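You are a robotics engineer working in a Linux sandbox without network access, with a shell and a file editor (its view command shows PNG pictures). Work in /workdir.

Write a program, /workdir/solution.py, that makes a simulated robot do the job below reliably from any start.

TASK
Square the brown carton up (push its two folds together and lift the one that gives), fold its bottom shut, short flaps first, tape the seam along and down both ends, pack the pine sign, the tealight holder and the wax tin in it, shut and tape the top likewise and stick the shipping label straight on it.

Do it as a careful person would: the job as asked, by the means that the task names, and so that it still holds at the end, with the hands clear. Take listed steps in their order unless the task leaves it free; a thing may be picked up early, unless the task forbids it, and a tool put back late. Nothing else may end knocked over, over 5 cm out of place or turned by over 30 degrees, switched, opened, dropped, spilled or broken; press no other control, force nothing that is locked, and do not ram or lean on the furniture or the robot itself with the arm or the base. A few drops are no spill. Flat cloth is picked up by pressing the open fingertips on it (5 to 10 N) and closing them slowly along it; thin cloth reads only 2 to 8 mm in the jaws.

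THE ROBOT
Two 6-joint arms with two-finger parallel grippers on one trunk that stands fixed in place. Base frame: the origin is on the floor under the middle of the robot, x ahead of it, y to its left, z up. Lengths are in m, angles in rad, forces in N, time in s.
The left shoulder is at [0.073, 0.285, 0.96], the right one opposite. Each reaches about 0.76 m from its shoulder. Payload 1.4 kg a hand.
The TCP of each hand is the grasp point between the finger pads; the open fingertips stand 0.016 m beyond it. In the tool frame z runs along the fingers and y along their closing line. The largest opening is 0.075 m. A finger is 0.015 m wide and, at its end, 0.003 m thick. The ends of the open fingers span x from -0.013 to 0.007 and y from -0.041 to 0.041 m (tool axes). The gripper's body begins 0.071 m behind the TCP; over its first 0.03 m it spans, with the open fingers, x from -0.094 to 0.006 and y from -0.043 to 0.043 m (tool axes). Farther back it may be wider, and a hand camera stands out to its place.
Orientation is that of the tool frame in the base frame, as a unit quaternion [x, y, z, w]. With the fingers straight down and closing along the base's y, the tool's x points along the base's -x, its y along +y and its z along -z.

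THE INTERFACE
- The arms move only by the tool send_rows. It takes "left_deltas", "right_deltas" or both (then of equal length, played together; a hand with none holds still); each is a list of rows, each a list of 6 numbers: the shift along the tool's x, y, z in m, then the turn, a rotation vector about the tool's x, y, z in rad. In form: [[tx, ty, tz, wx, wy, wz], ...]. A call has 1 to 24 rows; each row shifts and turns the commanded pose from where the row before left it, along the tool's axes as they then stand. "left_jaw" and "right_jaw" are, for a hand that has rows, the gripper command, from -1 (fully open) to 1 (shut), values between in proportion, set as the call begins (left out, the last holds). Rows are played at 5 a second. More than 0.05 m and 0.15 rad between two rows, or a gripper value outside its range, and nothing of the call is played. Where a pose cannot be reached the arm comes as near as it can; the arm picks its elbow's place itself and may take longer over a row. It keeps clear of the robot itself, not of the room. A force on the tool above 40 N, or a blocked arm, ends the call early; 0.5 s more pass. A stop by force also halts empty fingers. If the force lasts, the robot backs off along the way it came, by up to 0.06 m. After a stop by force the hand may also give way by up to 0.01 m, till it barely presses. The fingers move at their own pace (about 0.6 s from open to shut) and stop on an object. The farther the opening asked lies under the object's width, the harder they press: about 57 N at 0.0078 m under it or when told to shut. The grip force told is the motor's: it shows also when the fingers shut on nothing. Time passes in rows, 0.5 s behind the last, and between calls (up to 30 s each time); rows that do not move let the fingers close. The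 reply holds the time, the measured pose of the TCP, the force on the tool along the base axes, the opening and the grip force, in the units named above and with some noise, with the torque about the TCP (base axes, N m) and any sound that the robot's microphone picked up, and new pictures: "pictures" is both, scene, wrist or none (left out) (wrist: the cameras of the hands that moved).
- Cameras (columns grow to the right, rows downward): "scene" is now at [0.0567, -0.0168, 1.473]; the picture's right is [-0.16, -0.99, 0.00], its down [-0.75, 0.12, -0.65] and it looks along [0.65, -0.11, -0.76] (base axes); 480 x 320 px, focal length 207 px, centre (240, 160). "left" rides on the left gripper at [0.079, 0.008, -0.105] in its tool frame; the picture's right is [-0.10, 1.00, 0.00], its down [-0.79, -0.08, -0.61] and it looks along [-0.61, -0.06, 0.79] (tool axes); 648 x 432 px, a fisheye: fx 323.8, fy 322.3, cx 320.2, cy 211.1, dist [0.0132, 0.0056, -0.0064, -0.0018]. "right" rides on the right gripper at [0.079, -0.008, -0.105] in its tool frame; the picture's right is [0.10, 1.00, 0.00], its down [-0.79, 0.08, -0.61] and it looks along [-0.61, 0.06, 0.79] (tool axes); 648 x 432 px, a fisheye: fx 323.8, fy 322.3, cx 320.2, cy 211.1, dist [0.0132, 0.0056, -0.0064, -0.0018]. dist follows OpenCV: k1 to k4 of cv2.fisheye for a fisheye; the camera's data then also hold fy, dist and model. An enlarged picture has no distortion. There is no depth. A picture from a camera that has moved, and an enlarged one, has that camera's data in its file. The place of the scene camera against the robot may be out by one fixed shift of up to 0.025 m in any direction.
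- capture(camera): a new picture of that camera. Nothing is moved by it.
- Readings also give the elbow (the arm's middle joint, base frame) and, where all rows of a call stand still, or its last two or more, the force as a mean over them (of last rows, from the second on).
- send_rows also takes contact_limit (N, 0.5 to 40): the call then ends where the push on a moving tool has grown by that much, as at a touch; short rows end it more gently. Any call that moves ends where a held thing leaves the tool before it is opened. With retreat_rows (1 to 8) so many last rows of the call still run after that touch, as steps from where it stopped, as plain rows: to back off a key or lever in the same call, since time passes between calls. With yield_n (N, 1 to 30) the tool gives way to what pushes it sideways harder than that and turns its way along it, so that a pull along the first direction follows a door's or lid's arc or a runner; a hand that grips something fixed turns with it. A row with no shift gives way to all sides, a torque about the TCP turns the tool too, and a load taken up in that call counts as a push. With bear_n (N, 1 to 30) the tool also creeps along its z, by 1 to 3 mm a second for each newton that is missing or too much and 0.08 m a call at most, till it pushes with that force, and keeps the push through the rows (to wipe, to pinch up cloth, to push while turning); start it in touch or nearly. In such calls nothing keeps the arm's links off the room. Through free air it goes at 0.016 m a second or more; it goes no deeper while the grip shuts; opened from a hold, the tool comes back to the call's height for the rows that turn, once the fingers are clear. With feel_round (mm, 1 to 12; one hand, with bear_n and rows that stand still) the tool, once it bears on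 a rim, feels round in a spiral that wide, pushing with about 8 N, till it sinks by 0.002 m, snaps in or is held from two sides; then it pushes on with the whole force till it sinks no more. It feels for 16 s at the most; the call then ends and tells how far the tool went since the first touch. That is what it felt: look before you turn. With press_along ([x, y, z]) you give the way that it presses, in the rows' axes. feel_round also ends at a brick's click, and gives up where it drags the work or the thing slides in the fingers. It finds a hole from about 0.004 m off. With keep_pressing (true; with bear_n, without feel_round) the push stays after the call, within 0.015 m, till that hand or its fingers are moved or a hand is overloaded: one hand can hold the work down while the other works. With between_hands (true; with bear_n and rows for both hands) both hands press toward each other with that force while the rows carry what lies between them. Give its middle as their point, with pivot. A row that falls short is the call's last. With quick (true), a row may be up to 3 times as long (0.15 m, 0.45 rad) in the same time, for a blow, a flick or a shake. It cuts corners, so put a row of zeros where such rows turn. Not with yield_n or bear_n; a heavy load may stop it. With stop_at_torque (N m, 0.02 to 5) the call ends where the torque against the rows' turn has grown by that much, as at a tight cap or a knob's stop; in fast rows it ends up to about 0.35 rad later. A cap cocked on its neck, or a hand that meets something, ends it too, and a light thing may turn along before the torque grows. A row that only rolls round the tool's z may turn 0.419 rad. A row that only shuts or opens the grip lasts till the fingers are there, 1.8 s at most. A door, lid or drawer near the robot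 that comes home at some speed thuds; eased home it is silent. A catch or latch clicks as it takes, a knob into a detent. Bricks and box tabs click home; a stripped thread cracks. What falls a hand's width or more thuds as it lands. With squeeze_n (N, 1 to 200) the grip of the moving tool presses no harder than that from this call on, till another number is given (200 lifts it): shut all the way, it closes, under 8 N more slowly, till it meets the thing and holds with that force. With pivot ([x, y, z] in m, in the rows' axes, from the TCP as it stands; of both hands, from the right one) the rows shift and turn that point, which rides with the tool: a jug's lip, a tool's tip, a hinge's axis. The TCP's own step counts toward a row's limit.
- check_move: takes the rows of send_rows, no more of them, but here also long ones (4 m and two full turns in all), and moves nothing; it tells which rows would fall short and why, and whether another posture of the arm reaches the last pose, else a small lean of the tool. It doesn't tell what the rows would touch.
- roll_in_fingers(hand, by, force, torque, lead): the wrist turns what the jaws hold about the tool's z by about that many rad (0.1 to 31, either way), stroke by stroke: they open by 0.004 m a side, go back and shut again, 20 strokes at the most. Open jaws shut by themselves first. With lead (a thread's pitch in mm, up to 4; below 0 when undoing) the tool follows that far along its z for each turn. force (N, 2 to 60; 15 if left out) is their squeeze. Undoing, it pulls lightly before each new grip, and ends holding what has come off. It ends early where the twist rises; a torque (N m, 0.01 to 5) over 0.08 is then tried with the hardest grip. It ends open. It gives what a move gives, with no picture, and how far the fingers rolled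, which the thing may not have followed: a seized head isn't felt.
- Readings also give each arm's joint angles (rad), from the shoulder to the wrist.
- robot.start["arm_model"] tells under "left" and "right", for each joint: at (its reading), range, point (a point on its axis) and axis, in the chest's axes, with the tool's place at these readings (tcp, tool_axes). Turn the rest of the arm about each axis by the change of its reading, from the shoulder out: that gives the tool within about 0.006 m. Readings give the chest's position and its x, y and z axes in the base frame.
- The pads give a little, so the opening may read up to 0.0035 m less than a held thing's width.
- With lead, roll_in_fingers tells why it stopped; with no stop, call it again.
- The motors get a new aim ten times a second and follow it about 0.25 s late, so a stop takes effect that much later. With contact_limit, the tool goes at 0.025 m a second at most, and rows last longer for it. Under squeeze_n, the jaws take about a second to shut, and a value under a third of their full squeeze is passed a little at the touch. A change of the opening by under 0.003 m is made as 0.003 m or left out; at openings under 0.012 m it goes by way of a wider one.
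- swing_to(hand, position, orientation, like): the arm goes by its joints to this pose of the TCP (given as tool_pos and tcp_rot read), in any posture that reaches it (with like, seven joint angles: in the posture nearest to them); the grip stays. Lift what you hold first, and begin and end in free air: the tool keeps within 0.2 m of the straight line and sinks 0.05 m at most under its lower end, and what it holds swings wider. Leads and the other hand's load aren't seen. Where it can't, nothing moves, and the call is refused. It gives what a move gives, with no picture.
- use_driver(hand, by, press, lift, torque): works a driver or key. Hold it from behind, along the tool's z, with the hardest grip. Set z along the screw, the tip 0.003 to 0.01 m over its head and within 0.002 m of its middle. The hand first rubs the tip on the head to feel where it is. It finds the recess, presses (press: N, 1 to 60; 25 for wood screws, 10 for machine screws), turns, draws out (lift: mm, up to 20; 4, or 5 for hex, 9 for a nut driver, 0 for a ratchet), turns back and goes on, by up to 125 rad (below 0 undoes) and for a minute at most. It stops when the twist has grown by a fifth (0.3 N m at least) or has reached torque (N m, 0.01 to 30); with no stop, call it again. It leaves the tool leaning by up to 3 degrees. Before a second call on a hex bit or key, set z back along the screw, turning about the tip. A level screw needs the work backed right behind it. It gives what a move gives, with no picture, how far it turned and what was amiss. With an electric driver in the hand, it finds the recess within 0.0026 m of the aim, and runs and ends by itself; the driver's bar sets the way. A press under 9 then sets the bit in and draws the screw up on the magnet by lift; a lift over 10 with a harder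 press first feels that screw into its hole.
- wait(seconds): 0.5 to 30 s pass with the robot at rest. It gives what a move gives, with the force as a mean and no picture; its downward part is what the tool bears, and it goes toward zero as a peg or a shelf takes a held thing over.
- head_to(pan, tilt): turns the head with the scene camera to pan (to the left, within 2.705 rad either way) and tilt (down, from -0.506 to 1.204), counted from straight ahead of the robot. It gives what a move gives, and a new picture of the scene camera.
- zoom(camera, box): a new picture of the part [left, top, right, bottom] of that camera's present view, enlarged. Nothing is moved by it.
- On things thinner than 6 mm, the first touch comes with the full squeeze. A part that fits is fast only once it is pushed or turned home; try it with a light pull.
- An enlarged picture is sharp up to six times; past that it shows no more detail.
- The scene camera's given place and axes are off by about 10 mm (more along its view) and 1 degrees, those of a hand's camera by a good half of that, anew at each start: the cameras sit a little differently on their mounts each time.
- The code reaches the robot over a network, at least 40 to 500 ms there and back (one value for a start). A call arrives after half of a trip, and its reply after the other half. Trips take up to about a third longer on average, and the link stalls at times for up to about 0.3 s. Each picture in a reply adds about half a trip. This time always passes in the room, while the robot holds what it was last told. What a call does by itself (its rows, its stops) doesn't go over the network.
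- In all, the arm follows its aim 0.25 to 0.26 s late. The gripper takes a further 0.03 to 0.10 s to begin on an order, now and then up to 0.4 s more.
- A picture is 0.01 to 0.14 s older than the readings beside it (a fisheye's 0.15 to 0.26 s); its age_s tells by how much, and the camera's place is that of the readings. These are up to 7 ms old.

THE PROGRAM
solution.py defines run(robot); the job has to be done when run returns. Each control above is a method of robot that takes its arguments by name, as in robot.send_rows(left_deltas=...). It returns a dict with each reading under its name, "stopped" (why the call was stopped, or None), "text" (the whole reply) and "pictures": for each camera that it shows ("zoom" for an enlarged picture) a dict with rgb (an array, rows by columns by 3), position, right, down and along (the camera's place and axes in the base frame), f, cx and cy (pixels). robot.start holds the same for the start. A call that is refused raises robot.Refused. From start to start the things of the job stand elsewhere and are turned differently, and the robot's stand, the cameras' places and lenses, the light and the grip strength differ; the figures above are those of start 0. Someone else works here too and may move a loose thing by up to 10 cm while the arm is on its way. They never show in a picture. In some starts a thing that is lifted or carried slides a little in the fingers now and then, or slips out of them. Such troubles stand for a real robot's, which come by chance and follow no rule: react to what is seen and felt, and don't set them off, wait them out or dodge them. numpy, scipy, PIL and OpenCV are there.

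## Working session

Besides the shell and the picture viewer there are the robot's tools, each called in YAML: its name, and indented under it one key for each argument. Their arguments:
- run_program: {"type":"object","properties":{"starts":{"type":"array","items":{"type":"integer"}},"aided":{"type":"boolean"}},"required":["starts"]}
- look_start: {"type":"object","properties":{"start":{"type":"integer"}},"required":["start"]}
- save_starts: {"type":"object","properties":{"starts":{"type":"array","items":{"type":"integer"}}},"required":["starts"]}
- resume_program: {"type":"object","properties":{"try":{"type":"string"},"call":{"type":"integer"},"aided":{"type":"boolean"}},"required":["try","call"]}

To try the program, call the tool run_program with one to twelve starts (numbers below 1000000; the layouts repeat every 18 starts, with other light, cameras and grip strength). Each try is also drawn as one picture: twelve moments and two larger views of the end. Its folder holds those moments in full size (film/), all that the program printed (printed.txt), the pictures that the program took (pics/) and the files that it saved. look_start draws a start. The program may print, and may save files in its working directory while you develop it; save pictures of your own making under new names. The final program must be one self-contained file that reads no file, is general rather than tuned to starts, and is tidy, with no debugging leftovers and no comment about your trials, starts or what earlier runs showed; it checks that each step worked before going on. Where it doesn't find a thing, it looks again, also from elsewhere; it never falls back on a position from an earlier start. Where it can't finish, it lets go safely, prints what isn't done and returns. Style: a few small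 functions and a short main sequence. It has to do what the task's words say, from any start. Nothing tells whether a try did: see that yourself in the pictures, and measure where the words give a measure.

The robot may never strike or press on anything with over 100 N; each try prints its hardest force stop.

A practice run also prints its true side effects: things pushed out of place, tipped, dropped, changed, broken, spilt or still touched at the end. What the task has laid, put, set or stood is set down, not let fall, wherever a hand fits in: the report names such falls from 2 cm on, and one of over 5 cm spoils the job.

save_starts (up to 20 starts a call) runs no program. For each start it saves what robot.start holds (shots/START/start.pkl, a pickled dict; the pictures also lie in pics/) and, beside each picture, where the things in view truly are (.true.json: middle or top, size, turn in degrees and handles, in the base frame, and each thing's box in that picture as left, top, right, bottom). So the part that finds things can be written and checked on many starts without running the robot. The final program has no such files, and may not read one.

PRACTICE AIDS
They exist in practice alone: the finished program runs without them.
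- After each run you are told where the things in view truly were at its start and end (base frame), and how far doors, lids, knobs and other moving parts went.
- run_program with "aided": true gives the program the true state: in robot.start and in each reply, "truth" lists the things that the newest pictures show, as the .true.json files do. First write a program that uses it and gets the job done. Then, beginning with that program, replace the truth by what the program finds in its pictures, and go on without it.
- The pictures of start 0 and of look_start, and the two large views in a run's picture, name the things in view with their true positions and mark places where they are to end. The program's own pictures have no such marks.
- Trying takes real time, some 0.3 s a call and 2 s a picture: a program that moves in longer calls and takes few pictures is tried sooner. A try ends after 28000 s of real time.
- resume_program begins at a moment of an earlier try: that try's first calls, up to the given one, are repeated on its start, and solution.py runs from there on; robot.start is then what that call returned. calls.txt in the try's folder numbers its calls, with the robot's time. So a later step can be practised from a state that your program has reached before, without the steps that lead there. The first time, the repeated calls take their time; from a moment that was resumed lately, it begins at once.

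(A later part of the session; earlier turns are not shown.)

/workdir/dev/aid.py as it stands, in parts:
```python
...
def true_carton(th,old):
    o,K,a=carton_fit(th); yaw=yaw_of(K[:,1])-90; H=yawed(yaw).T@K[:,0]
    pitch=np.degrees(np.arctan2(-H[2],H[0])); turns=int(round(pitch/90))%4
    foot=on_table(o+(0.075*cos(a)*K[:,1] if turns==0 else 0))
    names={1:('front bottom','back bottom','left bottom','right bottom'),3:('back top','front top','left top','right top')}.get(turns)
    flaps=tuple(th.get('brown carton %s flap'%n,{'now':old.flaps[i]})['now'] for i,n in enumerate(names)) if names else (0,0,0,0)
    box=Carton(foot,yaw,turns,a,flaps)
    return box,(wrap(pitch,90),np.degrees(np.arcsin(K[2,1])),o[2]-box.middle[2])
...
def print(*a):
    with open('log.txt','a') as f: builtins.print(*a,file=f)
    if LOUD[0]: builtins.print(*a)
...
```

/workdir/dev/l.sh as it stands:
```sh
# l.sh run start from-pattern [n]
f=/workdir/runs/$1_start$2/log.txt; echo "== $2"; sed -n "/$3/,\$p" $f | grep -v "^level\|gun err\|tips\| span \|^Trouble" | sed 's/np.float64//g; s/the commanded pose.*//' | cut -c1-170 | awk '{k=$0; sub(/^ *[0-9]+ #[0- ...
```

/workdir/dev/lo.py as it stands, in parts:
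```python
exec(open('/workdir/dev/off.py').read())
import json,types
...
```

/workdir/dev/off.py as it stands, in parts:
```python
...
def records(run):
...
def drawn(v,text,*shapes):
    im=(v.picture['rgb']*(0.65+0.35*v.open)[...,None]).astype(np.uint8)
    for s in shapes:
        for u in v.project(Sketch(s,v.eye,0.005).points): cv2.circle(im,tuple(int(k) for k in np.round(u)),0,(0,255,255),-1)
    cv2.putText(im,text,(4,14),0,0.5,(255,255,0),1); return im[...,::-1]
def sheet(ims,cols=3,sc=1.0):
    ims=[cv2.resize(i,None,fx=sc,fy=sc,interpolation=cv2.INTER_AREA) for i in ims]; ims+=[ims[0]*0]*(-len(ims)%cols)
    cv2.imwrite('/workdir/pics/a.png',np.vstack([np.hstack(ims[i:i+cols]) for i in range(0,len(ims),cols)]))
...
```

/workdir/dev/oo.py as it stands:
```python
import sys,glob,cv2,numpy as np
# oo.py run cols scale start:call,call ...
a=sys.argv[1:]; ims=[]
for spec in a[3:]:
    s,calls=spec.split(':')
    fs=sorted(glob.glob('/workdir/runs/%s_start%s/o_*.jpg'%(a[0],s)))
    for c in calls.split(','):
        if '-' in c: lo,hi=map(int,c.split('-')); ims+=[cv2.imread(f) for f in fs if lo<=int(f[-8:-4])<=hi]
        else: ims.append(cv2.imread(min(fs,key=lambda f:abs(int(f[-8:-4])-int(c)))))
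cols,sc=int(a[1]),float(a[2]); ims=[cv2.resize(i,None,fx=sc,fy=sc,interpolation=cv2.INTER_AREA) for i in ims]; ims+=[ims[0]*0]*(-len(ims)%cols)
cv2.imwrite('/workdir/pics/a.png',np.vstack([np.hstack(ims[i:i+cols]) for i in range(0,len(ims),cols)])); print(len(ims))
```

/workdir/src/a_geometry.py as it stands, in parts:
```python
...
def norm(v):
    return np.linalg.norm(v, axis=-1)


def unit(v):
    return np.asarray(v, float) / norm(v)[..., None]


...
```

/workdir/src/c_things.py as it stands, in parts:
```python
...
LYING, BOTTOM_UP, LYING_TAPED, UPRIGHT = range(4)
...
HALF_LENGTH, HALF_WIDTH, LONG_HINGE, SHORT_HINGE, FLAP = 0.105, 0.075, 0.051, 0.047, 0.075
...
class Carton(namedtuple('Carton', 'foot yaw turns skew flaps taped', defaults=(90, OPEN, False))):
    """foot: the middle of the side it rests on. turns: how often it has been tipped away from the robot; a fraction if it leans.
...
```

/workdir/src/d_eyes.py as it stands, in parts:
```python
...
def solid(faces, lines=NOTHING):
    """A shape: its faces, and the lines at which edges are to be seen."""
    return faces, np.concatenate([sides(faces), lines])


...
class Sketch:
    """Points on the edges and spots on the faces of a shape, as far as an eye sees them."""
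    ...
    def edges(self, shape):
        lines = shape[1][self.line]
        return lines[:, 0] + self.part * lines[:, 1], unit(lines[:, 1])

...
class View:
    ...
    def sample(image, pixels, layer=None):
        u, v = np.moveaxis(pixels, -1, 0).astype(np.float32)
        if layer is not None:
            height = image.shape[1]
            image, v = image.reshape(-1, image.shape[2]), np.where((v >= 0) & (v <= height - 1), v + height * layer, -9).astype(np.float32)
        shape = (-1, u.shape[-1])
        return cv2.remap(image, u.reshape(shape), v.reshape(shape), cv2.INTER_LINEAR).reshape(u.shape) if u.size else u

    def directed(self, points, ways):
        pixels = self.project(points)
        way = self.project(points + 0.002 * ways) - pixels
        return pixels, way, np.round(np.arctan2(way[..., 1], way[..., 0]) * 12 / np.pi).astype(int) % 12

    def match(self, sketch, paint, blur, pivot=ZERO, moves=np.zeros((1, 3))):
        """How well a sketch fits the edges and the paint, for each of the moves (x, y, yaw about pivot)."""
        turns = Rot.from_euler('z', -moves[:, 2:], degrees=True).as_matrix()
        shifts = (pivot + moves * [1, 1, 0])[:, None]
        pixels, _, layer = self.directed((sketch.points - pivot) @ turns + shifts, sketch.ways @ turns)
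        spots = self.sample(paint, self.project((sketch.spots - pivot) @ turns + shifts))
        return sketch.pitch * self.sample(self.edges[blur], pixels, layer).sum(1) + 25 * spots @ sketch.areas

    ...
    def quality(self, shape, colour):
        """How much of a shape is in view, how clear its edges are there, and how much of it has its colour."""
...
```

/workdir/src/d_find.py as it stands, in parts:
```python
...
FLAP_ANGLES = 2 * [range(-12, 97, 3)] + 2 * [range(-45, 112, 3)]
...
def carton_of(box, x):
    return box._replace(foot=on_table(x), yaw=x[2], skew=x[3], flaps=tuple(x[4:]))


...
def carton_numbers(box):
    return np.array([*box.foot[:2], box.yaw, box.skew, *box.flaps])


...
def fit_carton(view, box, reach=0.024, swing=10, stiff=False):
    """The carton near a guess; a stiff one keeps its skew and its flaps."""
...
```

```bash
cd /workdir; cat src/d_eyes.py; sed -n 1,95p src/d_find.py
```

```text
# ---------------------------------------------------------------- seeing

NO_FACES, NOTHING = np.zeros((0, 3, 3)), np.zeros((0, 2, 3))


def above(values, level, width):
    return 0.5 + 0.5 * np.tanh((values - level) / width)


def sides(faces):
    """The four sides of each face (corner, side, side), as lines (start, run)."""
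    o, u, v = np.moveaxis(faces, 1, 0)
    return np.stack([np.concatenate([o, o + v, o, o + u]), np.concatenate([u, u, v, v])], 1)


def solid(faces, lines=NOTHING):
    """A shape: its faces, and the lines at which edges are to be seen."""
    return faces, np.concatenate([sides(faces), lines])


def box_faces(block):
    """The top and the four upright faces of a block."""
    a, b, c = (2 * block.axes * block.half).T
    o = block.middle - (a + b + c) / 2
    return np.array([(o + c, a, b), (o, a, c), (o + b, a, c), (o, b, c), (o + a, b, c)])


def ring(middle, axes, radius, count=20):
    """A circle about the axes' z, as lines."""
    angles = np.linspace(0, 360, count + 1)
    points = middle + 1.008 * radius * (np.outer(cos(angles), axes[:, 0]) + np.outer(sin(angles), axes[:, 1]))
    return np.stack([points[:-1], np.diff(points, axis=0)], 1)


class Sketch:
    """Points on the edges and spots on the faces of a shape, as far as an eye sees them."""

    def __init__(self, shape, eye, pitch=0.008):
        (faces, lines), self.pitch = shape, pitch
        counts = np.maximum(1, norm(lines[:, 1]) // pitch).astype(int)
        self.line = np.repeat(np.arange(len(lines)), counts)
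        self.part = np.concatenate([(np.arange(n) + 0.5) / n for n in counts])[:, None]
        points = self.edges(shape)[0]
        keep = np.flatnonzero(self.in_sight(points, faces, eye))
        keep = keep[np.unique(np.round(unit(points[keep] - eye) / pitch), axis=0, return_index=True)[1]]
        self.line, self.part = self.line[keep], self.part[keep]
        self.points, self.ways = self.edges(shape)
        grid = np.array(list(itertools.product((np.arange(7) + 0.5) / 7, repeat=2)))
        spots = (faces[:, :1] + grid @ faces[:, 1:]).reshape(-1, 3)
        areas = np.abs((np.repeat(np.cross(faces[:, 1], faces[:, 2]), 49, 0) * unit(eye - spots)).sum(1)) / 49
        keep = self.in_sight(spots, faces, eye)
        self.spots, self.areas = spots[keep], areas[keep]

    def edges(self, shape):
        lines = shape[1][self.line]
        return lines[:, 0] + self.part * lines[:, 1], unit(lines[:, 1])

    @staticmethod
    def in_sight(points, faces, eye):
        normals, rays = np.cross(faces[:, 1], faces[:, 2]), eye - points
        t = ((faces[:, 0] * normals).sum(1) - points @ normals.T) / (rays @ normals.T + 1e-15)
        hits = points[:, None] + t[..., None] * rays[:, None] - faces[:, 0]
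        uv = np.einsum('pfi,fij->pfj', hits, np.linalg.pinv(faces[:, 1:]))
        return ~((t > 0.002) & (uv > 0).all(2) & (uv < 1).all(2)).any(1)


class View:
    """A picture of the head camera: where its pixels look, which colours and which edges they show."""

    def __init__(self, picture, mount=np.zeros(6), whole=None, hidden=()):
        self.picture, self.focal = picture, picture['f']
        self.centre = np.array([picture['cx'], picture['cy']]) - 0.5
        self.remount(mount)
        logs = np.log(cv2.GaussianBlur(picture['rgb'].astype(np.float32), (0, 0), 1.0) + 4)
        self.tone = np.array([logs.mean(2), logs[..., 0] - logs[..., 1], logs[..., 1] - logs[..., 2]])
        self.wood = self.wood_tone() if whole is None else whole.wood + self.tone_against(whole)
        self.open, self.ground = np.ones(logs.shape[:2], np.float32), 1
        if whole:
            self.open[max(0, int(self.project(PLATE_EDGE + 0.008 * AHEAD)[1])):] = 0
        for ball in hidden:
            radius = self.focal * (ball[3] + 0.004) / max(0.1, (ball[:3] - self.eye) @ self.axes[:, 2])
            cv2.circle(self.open, tuple(np.clip(self.project(ball[:3]), -9999, 9999).astype(int).tolist()), int(radius), 0, -1)
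        down_slope, right_slope = np.gradient(self.tone * np.float32([1, 2, 1.5])[:, None, None], axis=(1, 2))
        xx, xy, yy = (right_slope ** 2).sum(0), (right_slope * down_slope).sum(0), (down_slope ** 2).sum(0)
        self.slopes = np.sqrt([np.abs(xx * float(sin(a) ** 2) - xy * float(sin(2 * a)) + yy * float(cos(a) ** 2)) for a in range(0, 180, 15)])
        edges = self.slopes / (self.slopes + 0.03)
        edges -= np.roll(edges, 6, 0)
        self.edges = {blur: np.array([(cv2.GaussianBlur(cv2.dilate(e, np.ones((blur, blur))), (0, 0), 0.4 * blur + 0.4) - 0.06) * self.open
                                      for e in edges]) for blur in (1, 5)}

    def remount(self, mount):
        """mount: how the camera really sits against what it tells, as a shift and a turn."""
        self.eye = self.picture['position'] + mount[:3]
        self.axes = Rot.from_rotvec(mount[3:]).as_matrix() @ np.column_stack([self.picture[k] for k in ('right', 'down', 'along')])

    def wood_tone(self):
        table = np.array(list(itertools.product(np.arange(0.36, 0.66, 0.01), np.arange(-0.75, 0.55, 0.01), [TABLE])))
        tones = self.tones(table)
        return np.median(tones[(tones[:, 1] > 0.12) & (tones[:, 2] > 0.22)], 0)

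    def tones(self, points):
        return np.column_stack([self.sample(tone, self.project(points)) for tone in self.tone])

    def tone_against(self, whole):
        """By how much this picture is lighter and tinted, where it shows the same as the first one."""
        points = self.at_height(np.array(list(itertools.product(range(8, 480, 16), range(8, 320, 16)))), TABLE)
        changes = self.tones(points) - whole.tones(points)
        changes = changes[(np.abs(changes[:, 1:]).max(1) < 0.08) & (np.abs(whole.tones(points)[:, 0] - whole.wood[0]) < 0.6)]
        return np.median(changes, 0) if len(changes) > 20 else ZERO

    def colour(self, name):
        """How surely (0 to 1) each pixel has that colour; colours are told against the table's wood."""
        light, red, yellow = self.tone - self.wood[:, None, None]
        grey = above(-red, 0.1, 0.03) * above(-yellow, 0.14, 0.03) * above(red, -0.36, 0.03)
        return {'card': lambda: above(cv2.GaussianBlur(yellow - 1.5 * red, (0, 0), 1.5), 0, 0.03) * above(yellow, -0.1, 0.03) * above(red, -0.15, 0.03),
                'wood': lambda: above(-np.abs(yellow - 2.1 * red), -0.2, 0.04) * above(yellow, -0.12, 0.03) * above(light, -0.7, 0.1),
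                'grey': lambda: grey,
                'black': lambda: grey * above(-light, -0.1, 0.1),
                'white': lambda: grey * above(light, 0.45, 0.1),
                'maroon': lambda: above(red, 0.1, 0.03) * above(-yellow, 0.15, 0.02) * above(-red, -0.4, 0.03),
                'red': lambda: np.maximum(above(red - 0.5 * yellow, 0.45, 0.04) * above(-yellow, 0.1, 0.04), above(red - yellow, 0.6, 0.06)),
                'walnut': lambda: above(red, 0.12, 0.03) * above(yellow, -0.14, 0.02),
                'green': lambda: above(-red, 0.38, 0.03)}[name]().astype(np.float32) * self.ground

    def outline(self, points):
        """A mask of the pixels that the points' hull covers."""
        return cv2.fillConvexPoly(np.zeros_like(self.open), cv2.convexHull(self.project(points).astype(np.int32)), 1)

    def project(self, points):
        d = (points - self.eye) @ self.axes
        return self.centre + self.focal * d[..., :2] / np.maximum(d[..., 2:], 0.05)

    def at_height(self, pixels, z):
        rays = ((pixels - self.centre) / self.focal) @ self.axes[:, :2].T + self.axes[:, 2]
        return self.eye + rays * (z - self.eye[2]) / np.minimum(rays[..., 2:], -0.01)

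    @staticmethod
    def sample(image, pixels, layer=None):
        u, v = np.moveaxis(pixels, -1, 0).astype(np.float32)
        if layer is not None:
            height = image.shape[1]
            image, v = image.reshape(-1, image.shape[2]), np.where((v >= 0) & (v <= height - 1), v + height * layer, -9).astype(np.float32)
        shape = (-1, u.shape[-1])
        return cv2.remap(image, u.reshape(shape), v.reshape(shape), cv2.INTER_LINEAR).reshape(u.shape) if u.size else u

    def directed(self, points, ways):
        pixels = self.project(points)
        way = self.project(points + 0.002 * ways) - pixels
        return pixels, way, np.round(np.arctan2(way[..., 1], way[..., 0]) * 12 / np.pi).astype(int) % 12

    def match(self, sketch, paint, blur, pivot=ZERO, moves=np.zeros((1, 3))):
        """How well a sketch fits the edges and the paint, for each of the moves (x, y, yaw about pivot)."""
        turns = Rot.from_euler('z', -moves[:, 2:], degrees=True).as_matrix()
        shifts = (pivot + moves * [1, 1, 0])[:, None]
        pixels, _, layer = self.directed((sketch.points - pivot) @ turns + shifts, sketch.ways @ turns)
        spots = self.sample(paint, self.project((sketch.spots - pivot) @ turns + shifts))
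        return sketch.pitch * self.sample(self.edges[blur], pixels, layer).sum(1) + 25 * spots @ sketch.areas

    def paint(self, name):
        return (self.colour(name) - 0.5) * self.open

    def search(self, shape, x, paint, reach, swing, step=0.008, swing_step=5):
        """The best of the shape's placings x = (x, y, yaw, ...) on a grid, and its score."""
        shifts, yaws = np.arange(-(reach // step), reach // step + 1) * step, np.arange(-(swing // swing_step), swing // swing_step + 1) * swing_step
        moves = np.array(list(itertools.product(shifts, shifts, yaws)))
        scores = self.match(Sketch(shape(x), self.eye, 0.012), paint, 5, on_table(x), moves)
        return np.concatenate([x[:3] + moves[scores.argmax()], x[3:]]), scores.max()

    def sightings(self, shape, reach, pitch=0.006):
        """Look across the shape's edges for the picture's; gives a function for how far a shape's edges miss those."""
        sketch = Sketch(shape, self.eye, pitch)
        pixels, way, layer = self.directed(sketch.points, sketch.ways)
        across, offsets = unit(way + 1e-9) @ [[0, 1], [-1, 0]], np.arange(-reach, reach + 0.1, 0.25)
        found = self.sample(self.edges[1], pixels[:, None] + offsets[:, None] * across[:, None], layer[:, None])
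        nearest = (found * np.exp(-0.7 * (offsets / reach) ** 2)).argmax(1)
        seen = pixels + offsets[nearest, None] * across
        weight = np.clip(found[np.arange(len(found)), nearest], 0, 0.4) * (norm(way) * norm(sketch.points - self.eye) > 0.0005 * self.focal)
        return lambda shape: 2 * weight * ((self.project(sketch.edges(shape)[0]) - seen) * across).sum(1)

    def refine(self, shape, x, spread, reaches=(6, 3, 2)):
        """Fit the numbers x of a shape to the picture's edges; spread tells how far each may be off."""
        guess, spread = np.array(x, float), np.array(spread, float)
        x = np.zeros(len(guess))
        for reach in reaches:
            miss = self.sightings(shape(guess + x * spread), reach)
            x = adjust(lambda x: miss(shape(guess + x * spread)), x)
        return guess + x * spread

    def quality(self, shape, colour):
        """How much of a shape is in view, how clear its edges are there, and how much of it has its colour."""
        sketch = Sketch(shape, self.eye)
        pixels, _, layer = self.directed(sketch.points, sketch.ways)
        shown, spots = self.sample(self.open, pixels), self.project(sketch.spots)
        areas = sketch.areas * self.sample(self.open, spots)
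        return (shown.mean(), self.sample(self.edges[1], pixels, layer).sum() / (shown.sum() + 1),
                self.sample(self.colour(colour), spots) @ areas / (areas.sum() + 1e-9))

    def merit(self, shape, colour):
        shown, edges, coloured = self.quality(shape, colour)
        return min(shown, 0.4) * edges * (0.2 + coloured)

    def peak(self, colour, z, size, near, within):
        """Where, at height z, a patch of that size shows most of a colour."""
        xs, ys = (near[k] + np.arange(-within[k], within[k], 0.004) for k in (0, 1))
        grid = np.stack(np.broadcast_arrays(xs[:, None], ys, z), -1)
        amount = self.sample(self.colour(colour) * self.open, self.project(grid))
        return grid.reshape(-1, 3)[cv2.GaussianBlur(amount, (0, 0), size / 0.012, borderType=cv2.BORDER_CONSTANT).argmax()]


def adjust(misses, x):
    """Robust Gauss-Newton steps; x is scaled so that it is expected to be about 0 +- 1."""
    for _ in range(2):
        now = misses(x)
        slope = np.column_stack([(misses(x + 0.01 * e) - now) / 0.01 for e in np.eye(len(x))])
        step = np.zeros(len(x))
        for _ in range(6):
            weighted = slope.T / (1 + ((now + slope @ step) / 0.6) ** 2)
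            step = np.linalg.solve(weighted @ slope + np.eye(len(x)), -weighted @ now - x)
        x = x + step
    return x


# ---------------------------------------------------------------- finding the things

BLACK_BOARD, RED_BOARD = (0.33, 0.28, 0.015), (0.2, 0.26, 0.015)
LABEL_HEIGHT = BOARD + 0.075
PLATE_EDGE = np.array([0.156, -0.25, 0.893])
COLOUR_AND_SWING = {'pine sign': ('wood', 90), 'tealight holder': ('walnut', 45), 'wax tin': ('green', 0)}
FLAP_ANGLES = 2 * [range(-12, 97, 3)] + 2 * [range(-45, 112, 3)]
MOUNT_SPREAD = 0.01


def standing(x, size, foot):
    return Block(np.array([x[0], x[1], foot + size[2] / 2]), yawed(x[2]), np.array(size) / 2)


def slab(size, foot):
    """The shape, by (x, y, yaw), of a block that stands at height foot."""
    return lambda x: solid(box_faces(standing(x, size, foot)))


def square(middle, axes, side):
    return np.array([(middle - axes @ [side / 2, side / 2, 0], side * axes[:, 0], side * axes[:, 1])])


def good_shape(name, foot):
    def shape(x):
        block = standing(x, GOODS[name], foot)
        top = block.middle + block.half[2] * UP
        if name == 'wax tin':
            rim, height = ring(top, block.axes, 0.028, 16), 2 * block.half[2] * UP
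            wall = np.concatenate([ring(top, block.axes, 0.027, 16), np.tile(-height, (16, 1, 1))], 1)
            return np.vstack([wall, square(top, block.axes, 0.039)]), np.vstack([rim, rim - [height, ZERO]])
        return solid(box_faces(block), ring(top, block.axes, 0.0204) if name == 'tealight holder' else NOTHING)
    return shape


def gun_shape(gun):
    def top(point, z):
        return gun.roller + gun.axes @ (point + z * UP)

    handle = box_faces(Block(top(np.array([-0.231, 0.033, 0]), 0), gun.axes, np.array([0.064, 0.01, 0.018])))
    rings = [ring(top(point, z), gun.axes, radius)
             for point, z, radius in ((ROLL, 0.026, 0.053), (ROLL, 0.026, 0.0375), (ROLL, 0.029, 0.0145), (ZERO, 0.0275, ROLLER))]
    return np.vstack([handle, square(top(ROLL, 0.026), gun.axes, 0.04)]), np.vstack([sides(handle), *rings])


def lying_gun(x):
    """The gun on its board, by (x, y, yaw) of its roll."""
    return Gun(np.array([x[0], x[1], BOARD + 0.029]) - yawed(x[2]) @ ROLL, yawed(x[2]))


def hanging_label(x):
    """The label's shape by (x, y, yaw, z) of its held end, and by how it is rolled, is pitched and droops."""
    axes = yawed(x[2]) @ turn(AHEAD, x[4])
    runs, width = [LABEL[0] / 3 * axes @ turn(LEFT, x[5] + k * x[6])[:, 0] for k in (0, 0.7, 1)], LABEL[1] * axes[:, 1]
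    corners = np.cumsum([x[[0, 1, 3]] - width / 2, *runs[:2]], 0)
    faces = np.array([(corner, run, width) for corner, run in zip(corners, runs)])
    return faces, sides(faces)[[*range(7), 11]]


def leaflet(x):
    axes = yawed(x[2]) @ turn(LEFT, 30.5)
    return Block(on_table(x) + axes @ [0.1, 0, 0.154], axes, np.array([0.1, 0.211, 0.151]))


def leaflet_shape(x):
    return NO_FACES, sides(box_faces(leaflet(x))[3:4])


def plate_shape(x):
    return NO_FACES, np.array([(PLATE_EDGE, 0.35 * LEFT)])


def carton_of(box, x):
    return box._replace(foot=on_table(x), yaw=x[2], skew=x[3], flaps=tuple(x[4:]))


def carton_shape(box):
    """The carton's shape by (x, y, yaw, skew, four flaps)."""
    return lambda x: solid(carton_of(box, x).faces())


def carton_numbers(box):
    return np.array([*box.foot[:2], box.yaw, box.skew, *box.flaps])


def fit(view, shape, colour, guess, reach, swing):
    """(x, y, yaw) of a thing of a known shape and colour."""
    paint = view.paint(colour)
    x = view.search(shape, np.array(guess, float), paint, reach, swing, max(0.004, reach / 8))[0]
    x = view.search(shape, x, paint, max(0.006, reach / 8), min(swing, 4), 0.003, 2)[0]
    return view.refine(shape, x, [0.01, 0.01, 3])


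def fit_carton(view, box, reach=0.024, swing=10, stiff=False):
    """The carton near a guess; a stiff one keeps its skew and its flaps."""
```

```bash
cd /workdir; python3 dev/oo.py 180 3 1 104:447,462,507 >/dev/null; grep -n "def carton\b" -B3 -A62 src/d_head.py | sed -n 1,120p
```

```text
84-        """The carton, when only its place can have changed."""
85-        return self.carton(stiff=True)
86-
87:    def carton(self, stiff=False, **changes):
88-        """The carton, looked for where it should be after the given changes, and then around there."""
89-        self.foresee(**changes)
90-        view = self.look(self.box.block().middle, 0.19)
91-        box = fit_carton(view, self.box, stiff=stiff)
92-        if np.abs(np.subtract(box.flaps, self.box.flaps)).max() > 25:
93-            box = fit_carton(view, box._replace(skew=self.box.skew))
94-        if self.shows_carton(view, box, True):
95-            self.foresee(**box._asdict())
96-            self.or_else = []
97-        else:
98-            self.find_carton(self.box.middle, box)
99-        return self.box
100-
101-    def find_carton(self, middle, *likely):
102-        """Look for the carton in a wide picture, in each of the ways that it may lie."""
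103-        view, found = self.look(middle, 0.27), list(likely)
104-        for box in (self.box, *self.or_else):
105-            for skew in {LYING: (FLAT, 32, 54, 83), BOTTOM_UP: (90, 45)[:1 + (max(box.flaps) < 30)]}.get(box.turns, [90]):
106-                guess = box._replace(foot=on_table(middle), skew=skew)
107-                found.append(fit_carton(view, guess._replace(foot=2 * guess.foot - on_table(guess.middle)), 0.11, 40))
108-            found.append(fit_carton(view, box))
109-        box = max(found, key=lambda box: view.merit(solid(box.faces()), 'card') * (1.15 if any(box is other for other in likely) else 1))
110-        expect(self.shows_carton(view, box, False), 'the carton is not found')
111-        self.box = box
112-        self.foresee()
113-        return view, lambda x: solid(box._replace(foot=on_table(x), yaw=x[2], skew=FLAT).faces()), carton_numbers(box)[:3]
114-
115-    def good(self, name):
116-        """One of the goods: looked for where it was, then with the hand out of the way all over the right half of the table."""
117-        def on_board(point):
118-            return board.gap(on_table(point) + 0.005 * UP) < 0
119-
120-        def sought(middle, reach, confined):
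121-            view = self.look(middle, max(reach, 0.11) + 0.05)
122-            view.ground = view.outline(board.corners([0.02, 0.02, 0.035])) if confined else 1 - view.outline(self.box.corners())
123-            x = fit(view, good_shape(name, BOARD), colour, [*middle[:2], yaw_of(was.axes[:, 0])], reach, swing)
124-            foot = BOARD if on_board(x) else TABLE
125-            x = fit(view, good_shape(name, foot), colour, x, 0.016, min(swing, 5))
126-            shown, edges, coloured = view.quality(good_shape(name, foot)(x), colour)  # DEV overlay(view, '%s q%.2f %.2f %.2f' % (name, shown, edges, coloured), good_shape(name, foot)(x))
127-            if shown > 0.3 and edges > (0.17 if confined or reach < 0.02 else 0.24) and coloured > 0.33:
128-                self.things[name] = standing(x, GOODS[name], foot)
129-                return True
130-            return was is not board and norm(x[:2] - was.middle[:2]) < 0.008 and edges > 0.06 and coloured > 0.33
131-
132-        board = self.things['red board']
133-        was, (colour, swing) = self.things.get(name, board), COLOUR_AND_SWING[name]
134-        if sought(was.middle, 0.11 if on_board(was.middle) else 0.012, on_board(was.middle)):
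135-            return self.things[name]
136-        for aside in (0.5, 0.12):
137-            self.arms.park('right', aside=aside)
138-            if any(sought(board.middle + y * LEFT, 0.2, confined) for y, confined in ((0, True), (0, False), (0.25, False))):
139-                return self.things[name]
140-        raise Trouble(f'the {name} is not found')
141-
142-    def label(self):
143-        """The label on its feeder; its x points away from the robot."""
144-        was, shape = self.things.get('label', self.things['feeder']), slab(LABEL, LABEL_HEIGHT)
145-        view = self.look(was.middle, 0.15)
146-        x = fit(view, shape, 'white', [*view.peak('white', LABEL_HEIGHT, 0.07, was.middle, (0.11, 0.11))[:2], yaw_of(was.axes[:, 0])], 0.024, 15)
147-        shown, edges, coloured = view.quality(shape(x), 'white')  # DEV overlay(view, 'label q%.2f %.2f %.2f' % (shown, edges, coloured), shape(x)); print('label', x)
148-        expect(shown > 0.3 and edges > 0.15 and coloured > 0.5, 'the label is not found')
149-        self.things['label'] = standing(x, LABEL, LABEL_HEIGHT)
```

```bash
cd /workdir; sed -n 94,135p src/d_find.py; sed -n 55,84p src/d_head.py; cat dev/off.py
```

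```text
def fit_carton(view, box, reach=0.024, swing=10, stiff=False):
    """The carton near a guess; a stiff one keeps its skew and its flaps."""
    shape, paint = carton_shape(box), view.paint('card')

    def varied(x, index, values):
        return [np.concatenate([x[:index], [value], x[index + 1:]]) for value in values]

    def sharpness(x):
        return view.match(Sketch(shape(x), view.eye), paint * (box.turns == LYING), 1)[0]

    shears, folds = (box.turns in ways and not (stiff or box.taped) for ways in ((LYING, BOTTOM_UP), (BOTTOM_UP, UPRIGHT)))
    x = view.search(shape, carton_numbers(box), paint, reach, swing, 0.008 if reach < 0.05 else 0.012)[0]
    if box.turns % 1:
        tilted = [box._replace(turns=BOTTOM_UP + tilt / 90) for tilt in range(25, 76, 4)]
        (x, _), box = max(((view.search(carton_shape(b), x, paint, 0.024, 0, 0.006), b) for b in tilted), key=lambda found: found[0][1])
        shape = carton_shape(box)
    elif shears:
        skews = (FLAT, 13, 22, 32, 43, 54, 65, 75, 83, 90, 98, 108) if box.turns == LYING else (25, 35, 45, 55, 65, 75, 82, 90, 98, 110)
        tries = varied(x, 3, [skew for skew in skews if abs(skew - box.skew) < 25])
        x = max((view.search(shape, t, paint, 0.016, 0 if box.turns == LYING else 5) for t in tries), key=lambda found: found[1])[0]
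    x = view.search(shape, x, paint, 0.008, 4, 0.004, 2)[0]
    spread = [0.01, 0.01, 3, *np.where([shears and x[3] > FLAT] + [folds] * 4, 4, 1e-3)]
    x = view.refine(shape, x, spread)
    if shears and box.turns == LYING and x[3] > 50:
        skews = np.add.outer([x[3], 180 - x[3]], np.arange(-9, 10, 1.5)).flat
        x = max((t + np.pad(0.15 * (cos(t[3]) - cos(x[3])) * yawed(x[2])[:2, 1], (0, 6)) for t in varied(x, 3, skews)), key=sharpness)
    elif folds:
        for index, (guess, angles) in enumerate(zip(box.flaps, FLAP_ANGLES[:2 if min(box.flaps[:2]) > 40 else 4]), 4):
            x = max(varied(x, index, angles), key=lambda t: sharpness(t) - 0.0006 * min(abs(t[index] - guess), 35))
    return carton_of(box, view.refine(shape, x, spread, (2, 2)))


def fit_held_gun(view, gun, grip):
    """The gun near a guess, which is off mainly by a turn about the grip; its red hub leads the way."""
    def turned(x):
        spin = Rot.from_rotvec(x[3:]).as_matrix()
        return Gun(grip + x[:3] + spin @ (gun.roller - grip), spin @ gun.axes)

    spread, hub = np.repeat([0.003, 0.05], 3), view.project(view.peak('red', gun.hub[2], 0.05, gun.hub, (0.05, 0.05)))
    x = spread * least_squares(lambda x: [*(view.project(turned(spread * x).hub) - hub), *x], np.zeros(6)).x
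    return turned(view.refine(lambda x: gun_shape(turned(x)), x, spread, (6, 4, 3, 2)))

        sheet = leaflet(head.refine(leaflet_shape, [*(sheet.middle - sheet.axes @ [0.1, 0, 0.154])[:2], yaw_of(sheet.axes[:, 0])], [0.01, 0.01, 3]))
        head_marks, shots = marks(head.picture['rgb'], head.project, sheet), []
        for hand in SIDE:
            for pose in gauging_poses(arms, hand):
                with contextlib.suppress(Trouble):
                    arms.travel(**{hand: pose})
                    arms.reply = self.robot.wait(seconds=0.5)
                    picture = self.robot.capture(camera=hand)['pictures'][hand]
                    shots.append(hand_shot(hand, arms.angles(hand), picture, head, head_marks, sheet))
            arms.park(hand)
            expect(sum(shot.hand == hand for shot in shots) >= 7, f'the {hand} hand does not see the leaflet')
        faults, miss = arm_faults(shots, head.eye, sheet)  # DEV print('gauge', len(shots), round(miss, 2), np.degrees(faults[:, :6]).round(1).tolist(), (1000 * faults[:, 6:]).round().tolist())
        expect(miss < 2.5, 'the arms are not gauged')
        self.mount[1] -= faults[:, 7].mean()
        faults[:, 7] -= faults[:, 7].mean()
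        for hand, fault in zip(SIDE, faults):
            q = solve(hand, arms.aim(hand).tcp, arms.aim(hand).axes)[0]
            FAULTS[hand] = fault
            arms.arm[hand].aim = Pose(*chain(hand, q)[:2], ZERO, ZERO)

    def foresee(self, **changes):
        self.box = self.box._replace(**changes)
        self.things['carton'] = self.box.block()

    def shows_carton(self, view, box, plainly):
        shown, edges, colour = view.quality(solid(box.faces()), 'card')
        return shown > 0.25 and (edges > 0.16 and colour > 0.25 or not plainly and edges > 0.085 and colour > 0.5)

    def carton_place(self):
        """The carton, when only its place can have changed."""
# offline helpers: exec(open('dev/off.py').read())
import glob,pickle,sys
exec(''.join(open(f).read() for f in sorted(glob.glob('/workdir/src/[a-y]*.py'))+['/workdir/dev/aid.py']).replace('  # DEV ','; '))
def records(run):
    f=open(min(glob.glob('/workdir/runs/%s*/data.pkl'%run),key=len),'rb'); whole=None
    while True:
        try: d=pickle.load(f)
        except EOFError: return
        if d['whole'] is not None: whole=View(d['whole'],d['mount'])
        whole.remount(d['mount']); d['pic']['rgb']=cv2.imdecode(d['pic']['rgb'],1); d['w']=whole
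        d['view']=lambda d=d:View(d['pic'],d['mount'],d['w'],d['hidden']); d['th']={t['name']:t for t in d['truth'] or []}
        yield d
def drawn(v,text,*shapes):
    im=(v.picture['rgb']*(0.65+0.35*v.open)[...,None]).astype(np.uint8)
    for s in shapes:
        for u in v.project(Sketch(s,v.eye,0.005).points): cv2.circle(im,tuple(int(k) for k in np.round(u)),0,(0,255,255),-1)
    cv2.putText(im,text,(4,14),0,0.5,(255,255,0),1); return im[...,::-1]
def sheet(ims,cols=3,sc=1.0):
    ims=[cv2.resize(i,None,fx=sc,fy=sc,interpolation=cv2.INTER_AREA) for i in ims]; ims+=[ims[0]*0]*(-len(ims)%cols)
    cv2.imwrite('/workdir/pics/a.png',np.vstack([np.hstack(ims[i:i+cols]) for i in range(0,len(ims),cols)]))
LOUD[0]=True; print=builtins.print
```

View /workdir/pics/a.png

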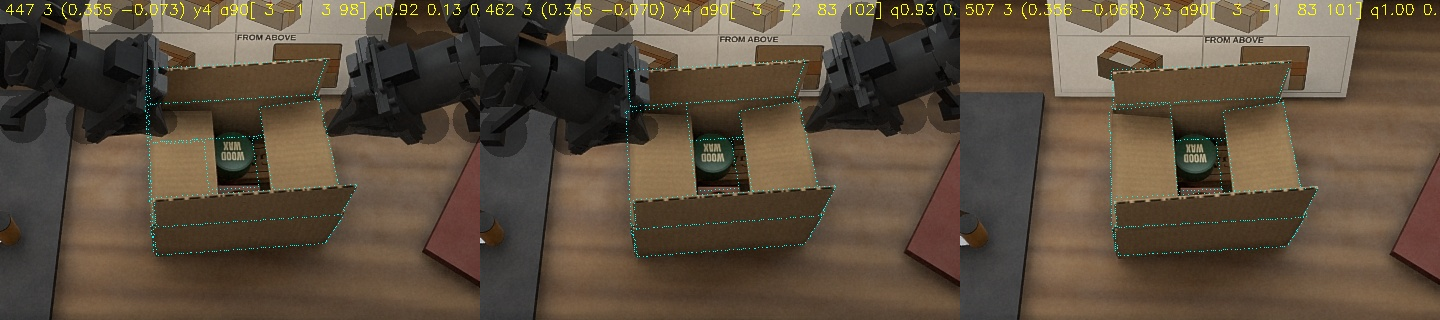

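```bash
cd /workdir; grep -n "\.faces()" src/*.py | cut -c1-150; cat > /tmp/t.py <<'E'
exec(open('/workdir/dev/off.py').read())
old=carton_shape
def lidded(box):
    def shape(x):
        b=carton_of(box,x); faces,lines=solid(b.faces())
        if b.turns==UPRIGHT:
            a,c=2*HALF_WIDTH*b.across,2*HALF_LENGTH*b.along
            faces=np.vstack([faces,[(b.middle-(a+c)/2,a,c)]])
        return faces,lines
    return shape
for run in sys.argv[1:]:
    seen=None
    for d in records(run):
        if d['tag']!='carton' or not d['box'] or d['box'][2]!=3 or d['box'][5] or sum('wall' in n or 'flap' in n for n in d['th'])<6: continue
        box=Carton(*d['box']); t,_=true_carton(d['th'],box); key=tuple(np.round(np.array(t.flaps)/5))
        if key==seen: continue
        seen=key; v=d['view'](); out=[]
        for f in (old,lidded):
            carton_shape=f; b=fit_carton(v,box); out.append((np.round(np.subtract(b.flaps,t.flaps)).astype(int),round(1000*norm(b.foot-t.foot)),round(b.yaw-t.yaw),round(float(v.quality(f(b)(carton_numbers(b)),'card')[1]),2)))
        if max(np.abs(o[0]).max() for o in out)>7 or abs(out[0][1]-out[1][1])>1: print(run,d['call'],np.round(t.flaps).astype(int),*out[0],'|',*out[1])
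E
(python3 /tmp/t.py 180_start104 180_start103 180_start100 168_start2 > /tmp/a.txt &  python3 /tmp/t.py 180_start102 180_start105 180_start106 180_start107 > /tmp/b.txt; wait); cat /tmp/a.txt /tmp/b.txt
```

```text
src/c_things.py:67:        faces = self.faces()
src/d_find.py:79:    return lambda x: solid(carton_of(box, x).faces())
src/d_head.py:80:        shown, edges, colour = view.quality(solid(box.faces()), 'card')
src/d_head.py:109:        box = max(found, key=lambda box: view.merit(solid(box.faces()), 'card') * (1.15 if any(box is other for other in likely) els
src/d_head.py:113:        return view, lambda x: solid(box._replace(foot=on_table(x), yaw=x[2], skew=FLAT).faces()), carton_numbers(box)[:3]
180_start104 378 [  0  -1 -26 -26] [ 2 -8 -1  2] 2 -1 0.15 | [ 2 -7 -1  2] 2 -1 0.16
180_start104 400 [  0  -1 -26 -26] [ 2 82  0  2] 3 -1 0.15 | [ 2 -7  0  2] 2 -1 0.17
180_start104 447 [ 0 -1 93 97] [  2   0 -90   2] 4 -1 0.13 | [  3  -1 -90   1] 4 0 0.16
180_start104 462 [  0  -1  99 100] [  2  -1 -16   2] 3 0 0.14 | [ 3 -1 -7  1] 4 0 0.15
180_start104 511 [  0  -1 103 104] [  2   0 -20  -2] 3 -1 0.13 | [  2   0 -20  -2] 4 -1 0.15
180_start103 455 [ 1 -1 94 98] [  2 -12 -10   0] 2 -1 0.22 | [  2 -11 -10   0] 2 -1 0.24
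180_start103 468 [  1  -1  99 102] [  2 -11 -16  -2] 2 -1 0.2 | [  2 -11 -15  -2] 2 -1 0.22
180_start103 481 [  1  -1 102 103] [  2 -12  -8  -1] 2 -1 0.19 | [  2 -12  -8  -3] 2 -1 0.22
180_start103 496 [  1  -5 102 103] [26 -8  0 -8] 2 -1 0.13 | [26 -8  0 -8] 2 -1 0.14
180_start103 539 [ 91  90 101 103] [ -3   3 -11 -13] 2 0 0.29 | [ -3   3 -11 -13] 2 0 0.29
180_start100 363 [  1  -1 -26 -26] [0 2 2 4] 4 0 0.16 | [-1 76  2  3] 3 0 0.18
168_start2 467 [ 1 -1 93 96] [  3  -2 -91  -1] 6 -1 0.2 | [  3  -2 -91  -1] 6 -1 0.24
168_start2 479 [  1  -1  98 100] [  2  -2 -14   0] 5 -1 0.21 | [  3  -2 -14  -1] 5 -1 0.23
168_start2 520 [  1  -1 103 104] [  3  -2 -21  -2] 6 -1 0.22 | [  3  -2 -21  -2] 6 -1 0.24
168_start2 556 [ 47   8 104 104] [ 1  1  5 -4] 3 0 0.22 | [ 1 -1  5 -1] 5 -1 0.24
168_start2 576 [ 91  91 104 104] [ -3   2 -14 -14] 6 0 0.32 | [ -3   2 -14 -14] 6 0 0.31
180_start102 708 [47 11 92 96] [  4  -2  -1 -10] 1 1 0.23 | [  4  -2  -1 -10] 1 1 0.24
180_start102 717 [47 47 92 96] [  4   0  -1 -10] 0 1 0.27 | [  4   0  -1 -10] 0 1 0.29
180_start105 361 [ 1 -1  0  0] [ 2 -2  0  0] 3 -2 0.15 | [ 2 -1 -9  3] 3 -1 0.16
180_start105 471 [  1  -1 100 101] [ 1 -1 -7 -2] 3 -1 0.16 | [  1   1 -17  -2] 3 -1 0.19
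180_start105 517 [ 91  91  99 101] [ -4   2  -9 -11] 2 0 0.3 | [ -4   2  -9 -11] 2 0 0.31
180_start106 520 [ 1 -1 94 96] [ 2  0 -8  0] 3 -1 0.15 | [ 2  0 -8  0] 3 -1 0.16
180_start106 536 [  1  -1  98 100] [ 2  0 -8 -2] 3 -1 0.15 | [ 2  0 -8 -1] 3 -1 0.16
180_start106 580 [ 47  48  98 100] [ 1  0  6 -8] 3 0 0.19 | [ 1  0  7 -7] 3 0 0.22
180_start106 590 [ 91  91  98 100] [ -3   3  -8 -10] 2 0 0.24 | [-3  3 -8 -9] 3 0 0.23
180_start107 512 [91 91 96 97] [-3  1 -6 -8] 1 0 0.29 | [-3  1 -6 -8] 1 0 0.29
180_start107 520 [91 91 97 98] [ -4   1  -7 -11] 1 0 0.27 | [ -3   1  -7 -11] 1 0 0.27
180_start107 529 [90 90 92 97] [-4  1 -2 -9] 1 0 0.28 | [-4  1 -2 -9] 1 0 0.28
```

```bash
cd /workdir; sh dev/l.sh 180 103 "STEP 13" 12;  python3 dev/oo.py 180 3 1 103:493-498
```

```text
== 103
1052 #481 STEP 13 shutting and taping the top
1052 #482 BOX 3 (0.405 -0.074) y-0 a90[  3 -13  93 101] TRUE 3 (0.405 -0.076) y1 a92[  1  -1 102 103]
1052 #482 > shut_long_flaps
1052 #483 BOX 3 (0.405 -0.074) y-0 a90[  3 -13  85 103] TRUE 3 (0.405 -0.076) y1 a92[  1  -1 102 103]
1052 #483 > tow
1073 #490 BOX 3 (0.405 -0.074) y-1 a90[  3 -12  84 102] TRUE 3 (0.405 -0.076) y1 a92[  1  -1 102 103]
1083 #496 BOX 3 (0.387 0.026) y-27 a90[  3 -12  84 102] TRUE 3 (0.384 0.025) y-26 a92[  1  -5 102 103] OFF 8 -1 Q 0.99 0.08 0.29
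1083 #497 BOX 3 (0.388 0.026) y-28 a90[ 23 -12 104  97] TRUE 3 (0.384 0.025) y-26 a92[  1  -5 102 103] OFF 8 -1 Q 0.99 0.14 0.33
#497 T seal>shut_long_flaps>tow>carton>find_carton: the carton is not found
1083 #498 > let_go
1099 #507 BOX 3 (0.382 0.022) y-25 a90[  0  -5 106  98] ?
1099 #509 > shut_long_flaps
3
```

```bash
cd /workdir; cat > /tmp/t.py <<'E'
exec(open('/workdir/dev/off.py').read())
def lid(b):
    faces,lines=solid(b.faces()); a,c=2*HALF_WIDTH*b.across,2*HALF_LENGTH*b.along
    return np.vstack([faces,[(b.middle-(a+c)/2,a,c)]]),lines
def score(v,shape,cell):
    s=Sketch(shape,v.eye,0.003); px,_,layer=v.directed(s.points,s.ways); e=v.sample(v.edges[1],px,layer)
    key=np.round(unit(s.points-v.eye)/cell); _,inv=np.unique(key,axis=0,return_inverse=True); inv=inv.ravel()
    return cell*0.7*(np.bincount(inv,e)/np.bincount(inv)).sum()
ims=[]
for run,call,idx in (('180_start104',447,2),('168_start2',467,2),('180_start103',455,1),('180_start100',363,1),('180_start104',400,1)):
    d=[d for d in records(run) if d['call']==call][0]; v=d['view'](); box=Carton(*d['box']); t,_=true_carton(d['th'],box); b=fit_carton(v,box); print(run,call,np.round(box.flaps),np.round(t.flaps))
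    A=list(FLAP_ANGLES[idx]); mk=lambda a:b._replace(flaps=tuple(a if i==idx else f for i,f in enumerate(b.flaps)))
    for name,f in (('old',lambda b:v.match(Sketch(solid(b.faces()),v.eye),0*v.open,1)[0]),('lid',lambda b:v.match(Sketch(lid(b),v.eye),0*v.open,1)[0]),('cell',lambda b:score(v,lid(b),0.008)),('cell12',lambda b:score(v,lid(b),0.012))):
        s=np.array([f(mk(a)) for a in A]); o=np.argsort(-s)[:5]; near=np.abs(np.array(A)-t.flaps[idx])<3.1
        print('  ',name,[(A[i],round(1000*s[i])) for i in o],'true',round(1000*s[near].max()))
    ims.append(drawn(v,run))
sheet(ims[1:4])
E
python3 /tmp/t.py
```

```text
180_start104 447 [ 0  0 97 97] [ 0. -1. 93. 97.]
   old [(3, 333), (0, 322), (-3, 321), (-39, 314), (84, 310)] true 304
   lid [(3, 343), (0, 333), (-3, 331), (-39, 324), (-42, 320)] true 308
   cell [(84, 304), (3, 303), (87, 295), (-3, 294), (-39, 291)] true 290
   cell12 [(3, 292), (0, 288), (84, 287), (87, 286), (-39, 285)] true 281
168_start2 467 [ 0  0 97 97] [ 1. -1. 93. 96.]
   old [(0, 485), (3, 483), (-3, 481), (-30, 479), (-39, 479)] true 463
   lid [(0, 498), (3, 496), (-3, 494), (-30, 492), (-39, 492)] true 478
   cell [(3, 443), (-30, 442), (0, 440), (-3, 439), (-33, 438)] true 429
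   cell12 [(81, 432), (84, 432), (87, 428), (6, 428), (90, 425)] true 425
180_start103 455 [ 0  0 97 97] [ 1. -1. 94. 98.]
   old [(-12, 510), (-9, 489), (-3, 477), (-6, 471), (3, 459)] true 477
   lid [(-12, 531), (-9, 509), (-3, 498), (-6, 492), (3, 480)] true 498
   cell [(-12, 458), (-9, 433), (-3, 426), (-6, 413), (3, 408)] true 426
   cell12 [(-12, 465), (-9, 445), (-3, 435), (-6, 426), (3, 416)] true 435
180_start100 363 [  5.  -3. -25. -25.] [  1.  -1. -26. -26.]
   old [(0, 454), (-3, 446), (3, 438), (-6, 438), (66, 434)] true 454
   lid [(75, 382), (72, 373), (0, 363), (-3, 355), (78, 353)] true 363
   cell [(75, 374), (72, 357), (78, 344), (0, 344), (-3, 342)] true 344
   cell12 [(75, 342), (72, 332), (-3, 327), (0, 322), (78, 321)] true 327
180_start104 400 [  4.  -3. -25. -25.] [  0.  -1. -26. -26.]
   old [(81, 388), (78, 380), (84, 379), (-9, 379), (-3, 370)] true 370
   lid [(81, 398), (78, 391), (84, 388), (-9, 386), (-3, 378)] true 378
   cell [(81, 371), (-9, 368), (-3, 360), (84, 357), (-6, 357)] true 360
   cell12 [(-9, 350), (-3, 341), (81, 339), (-6, 337), (0, 333)] true 341
```

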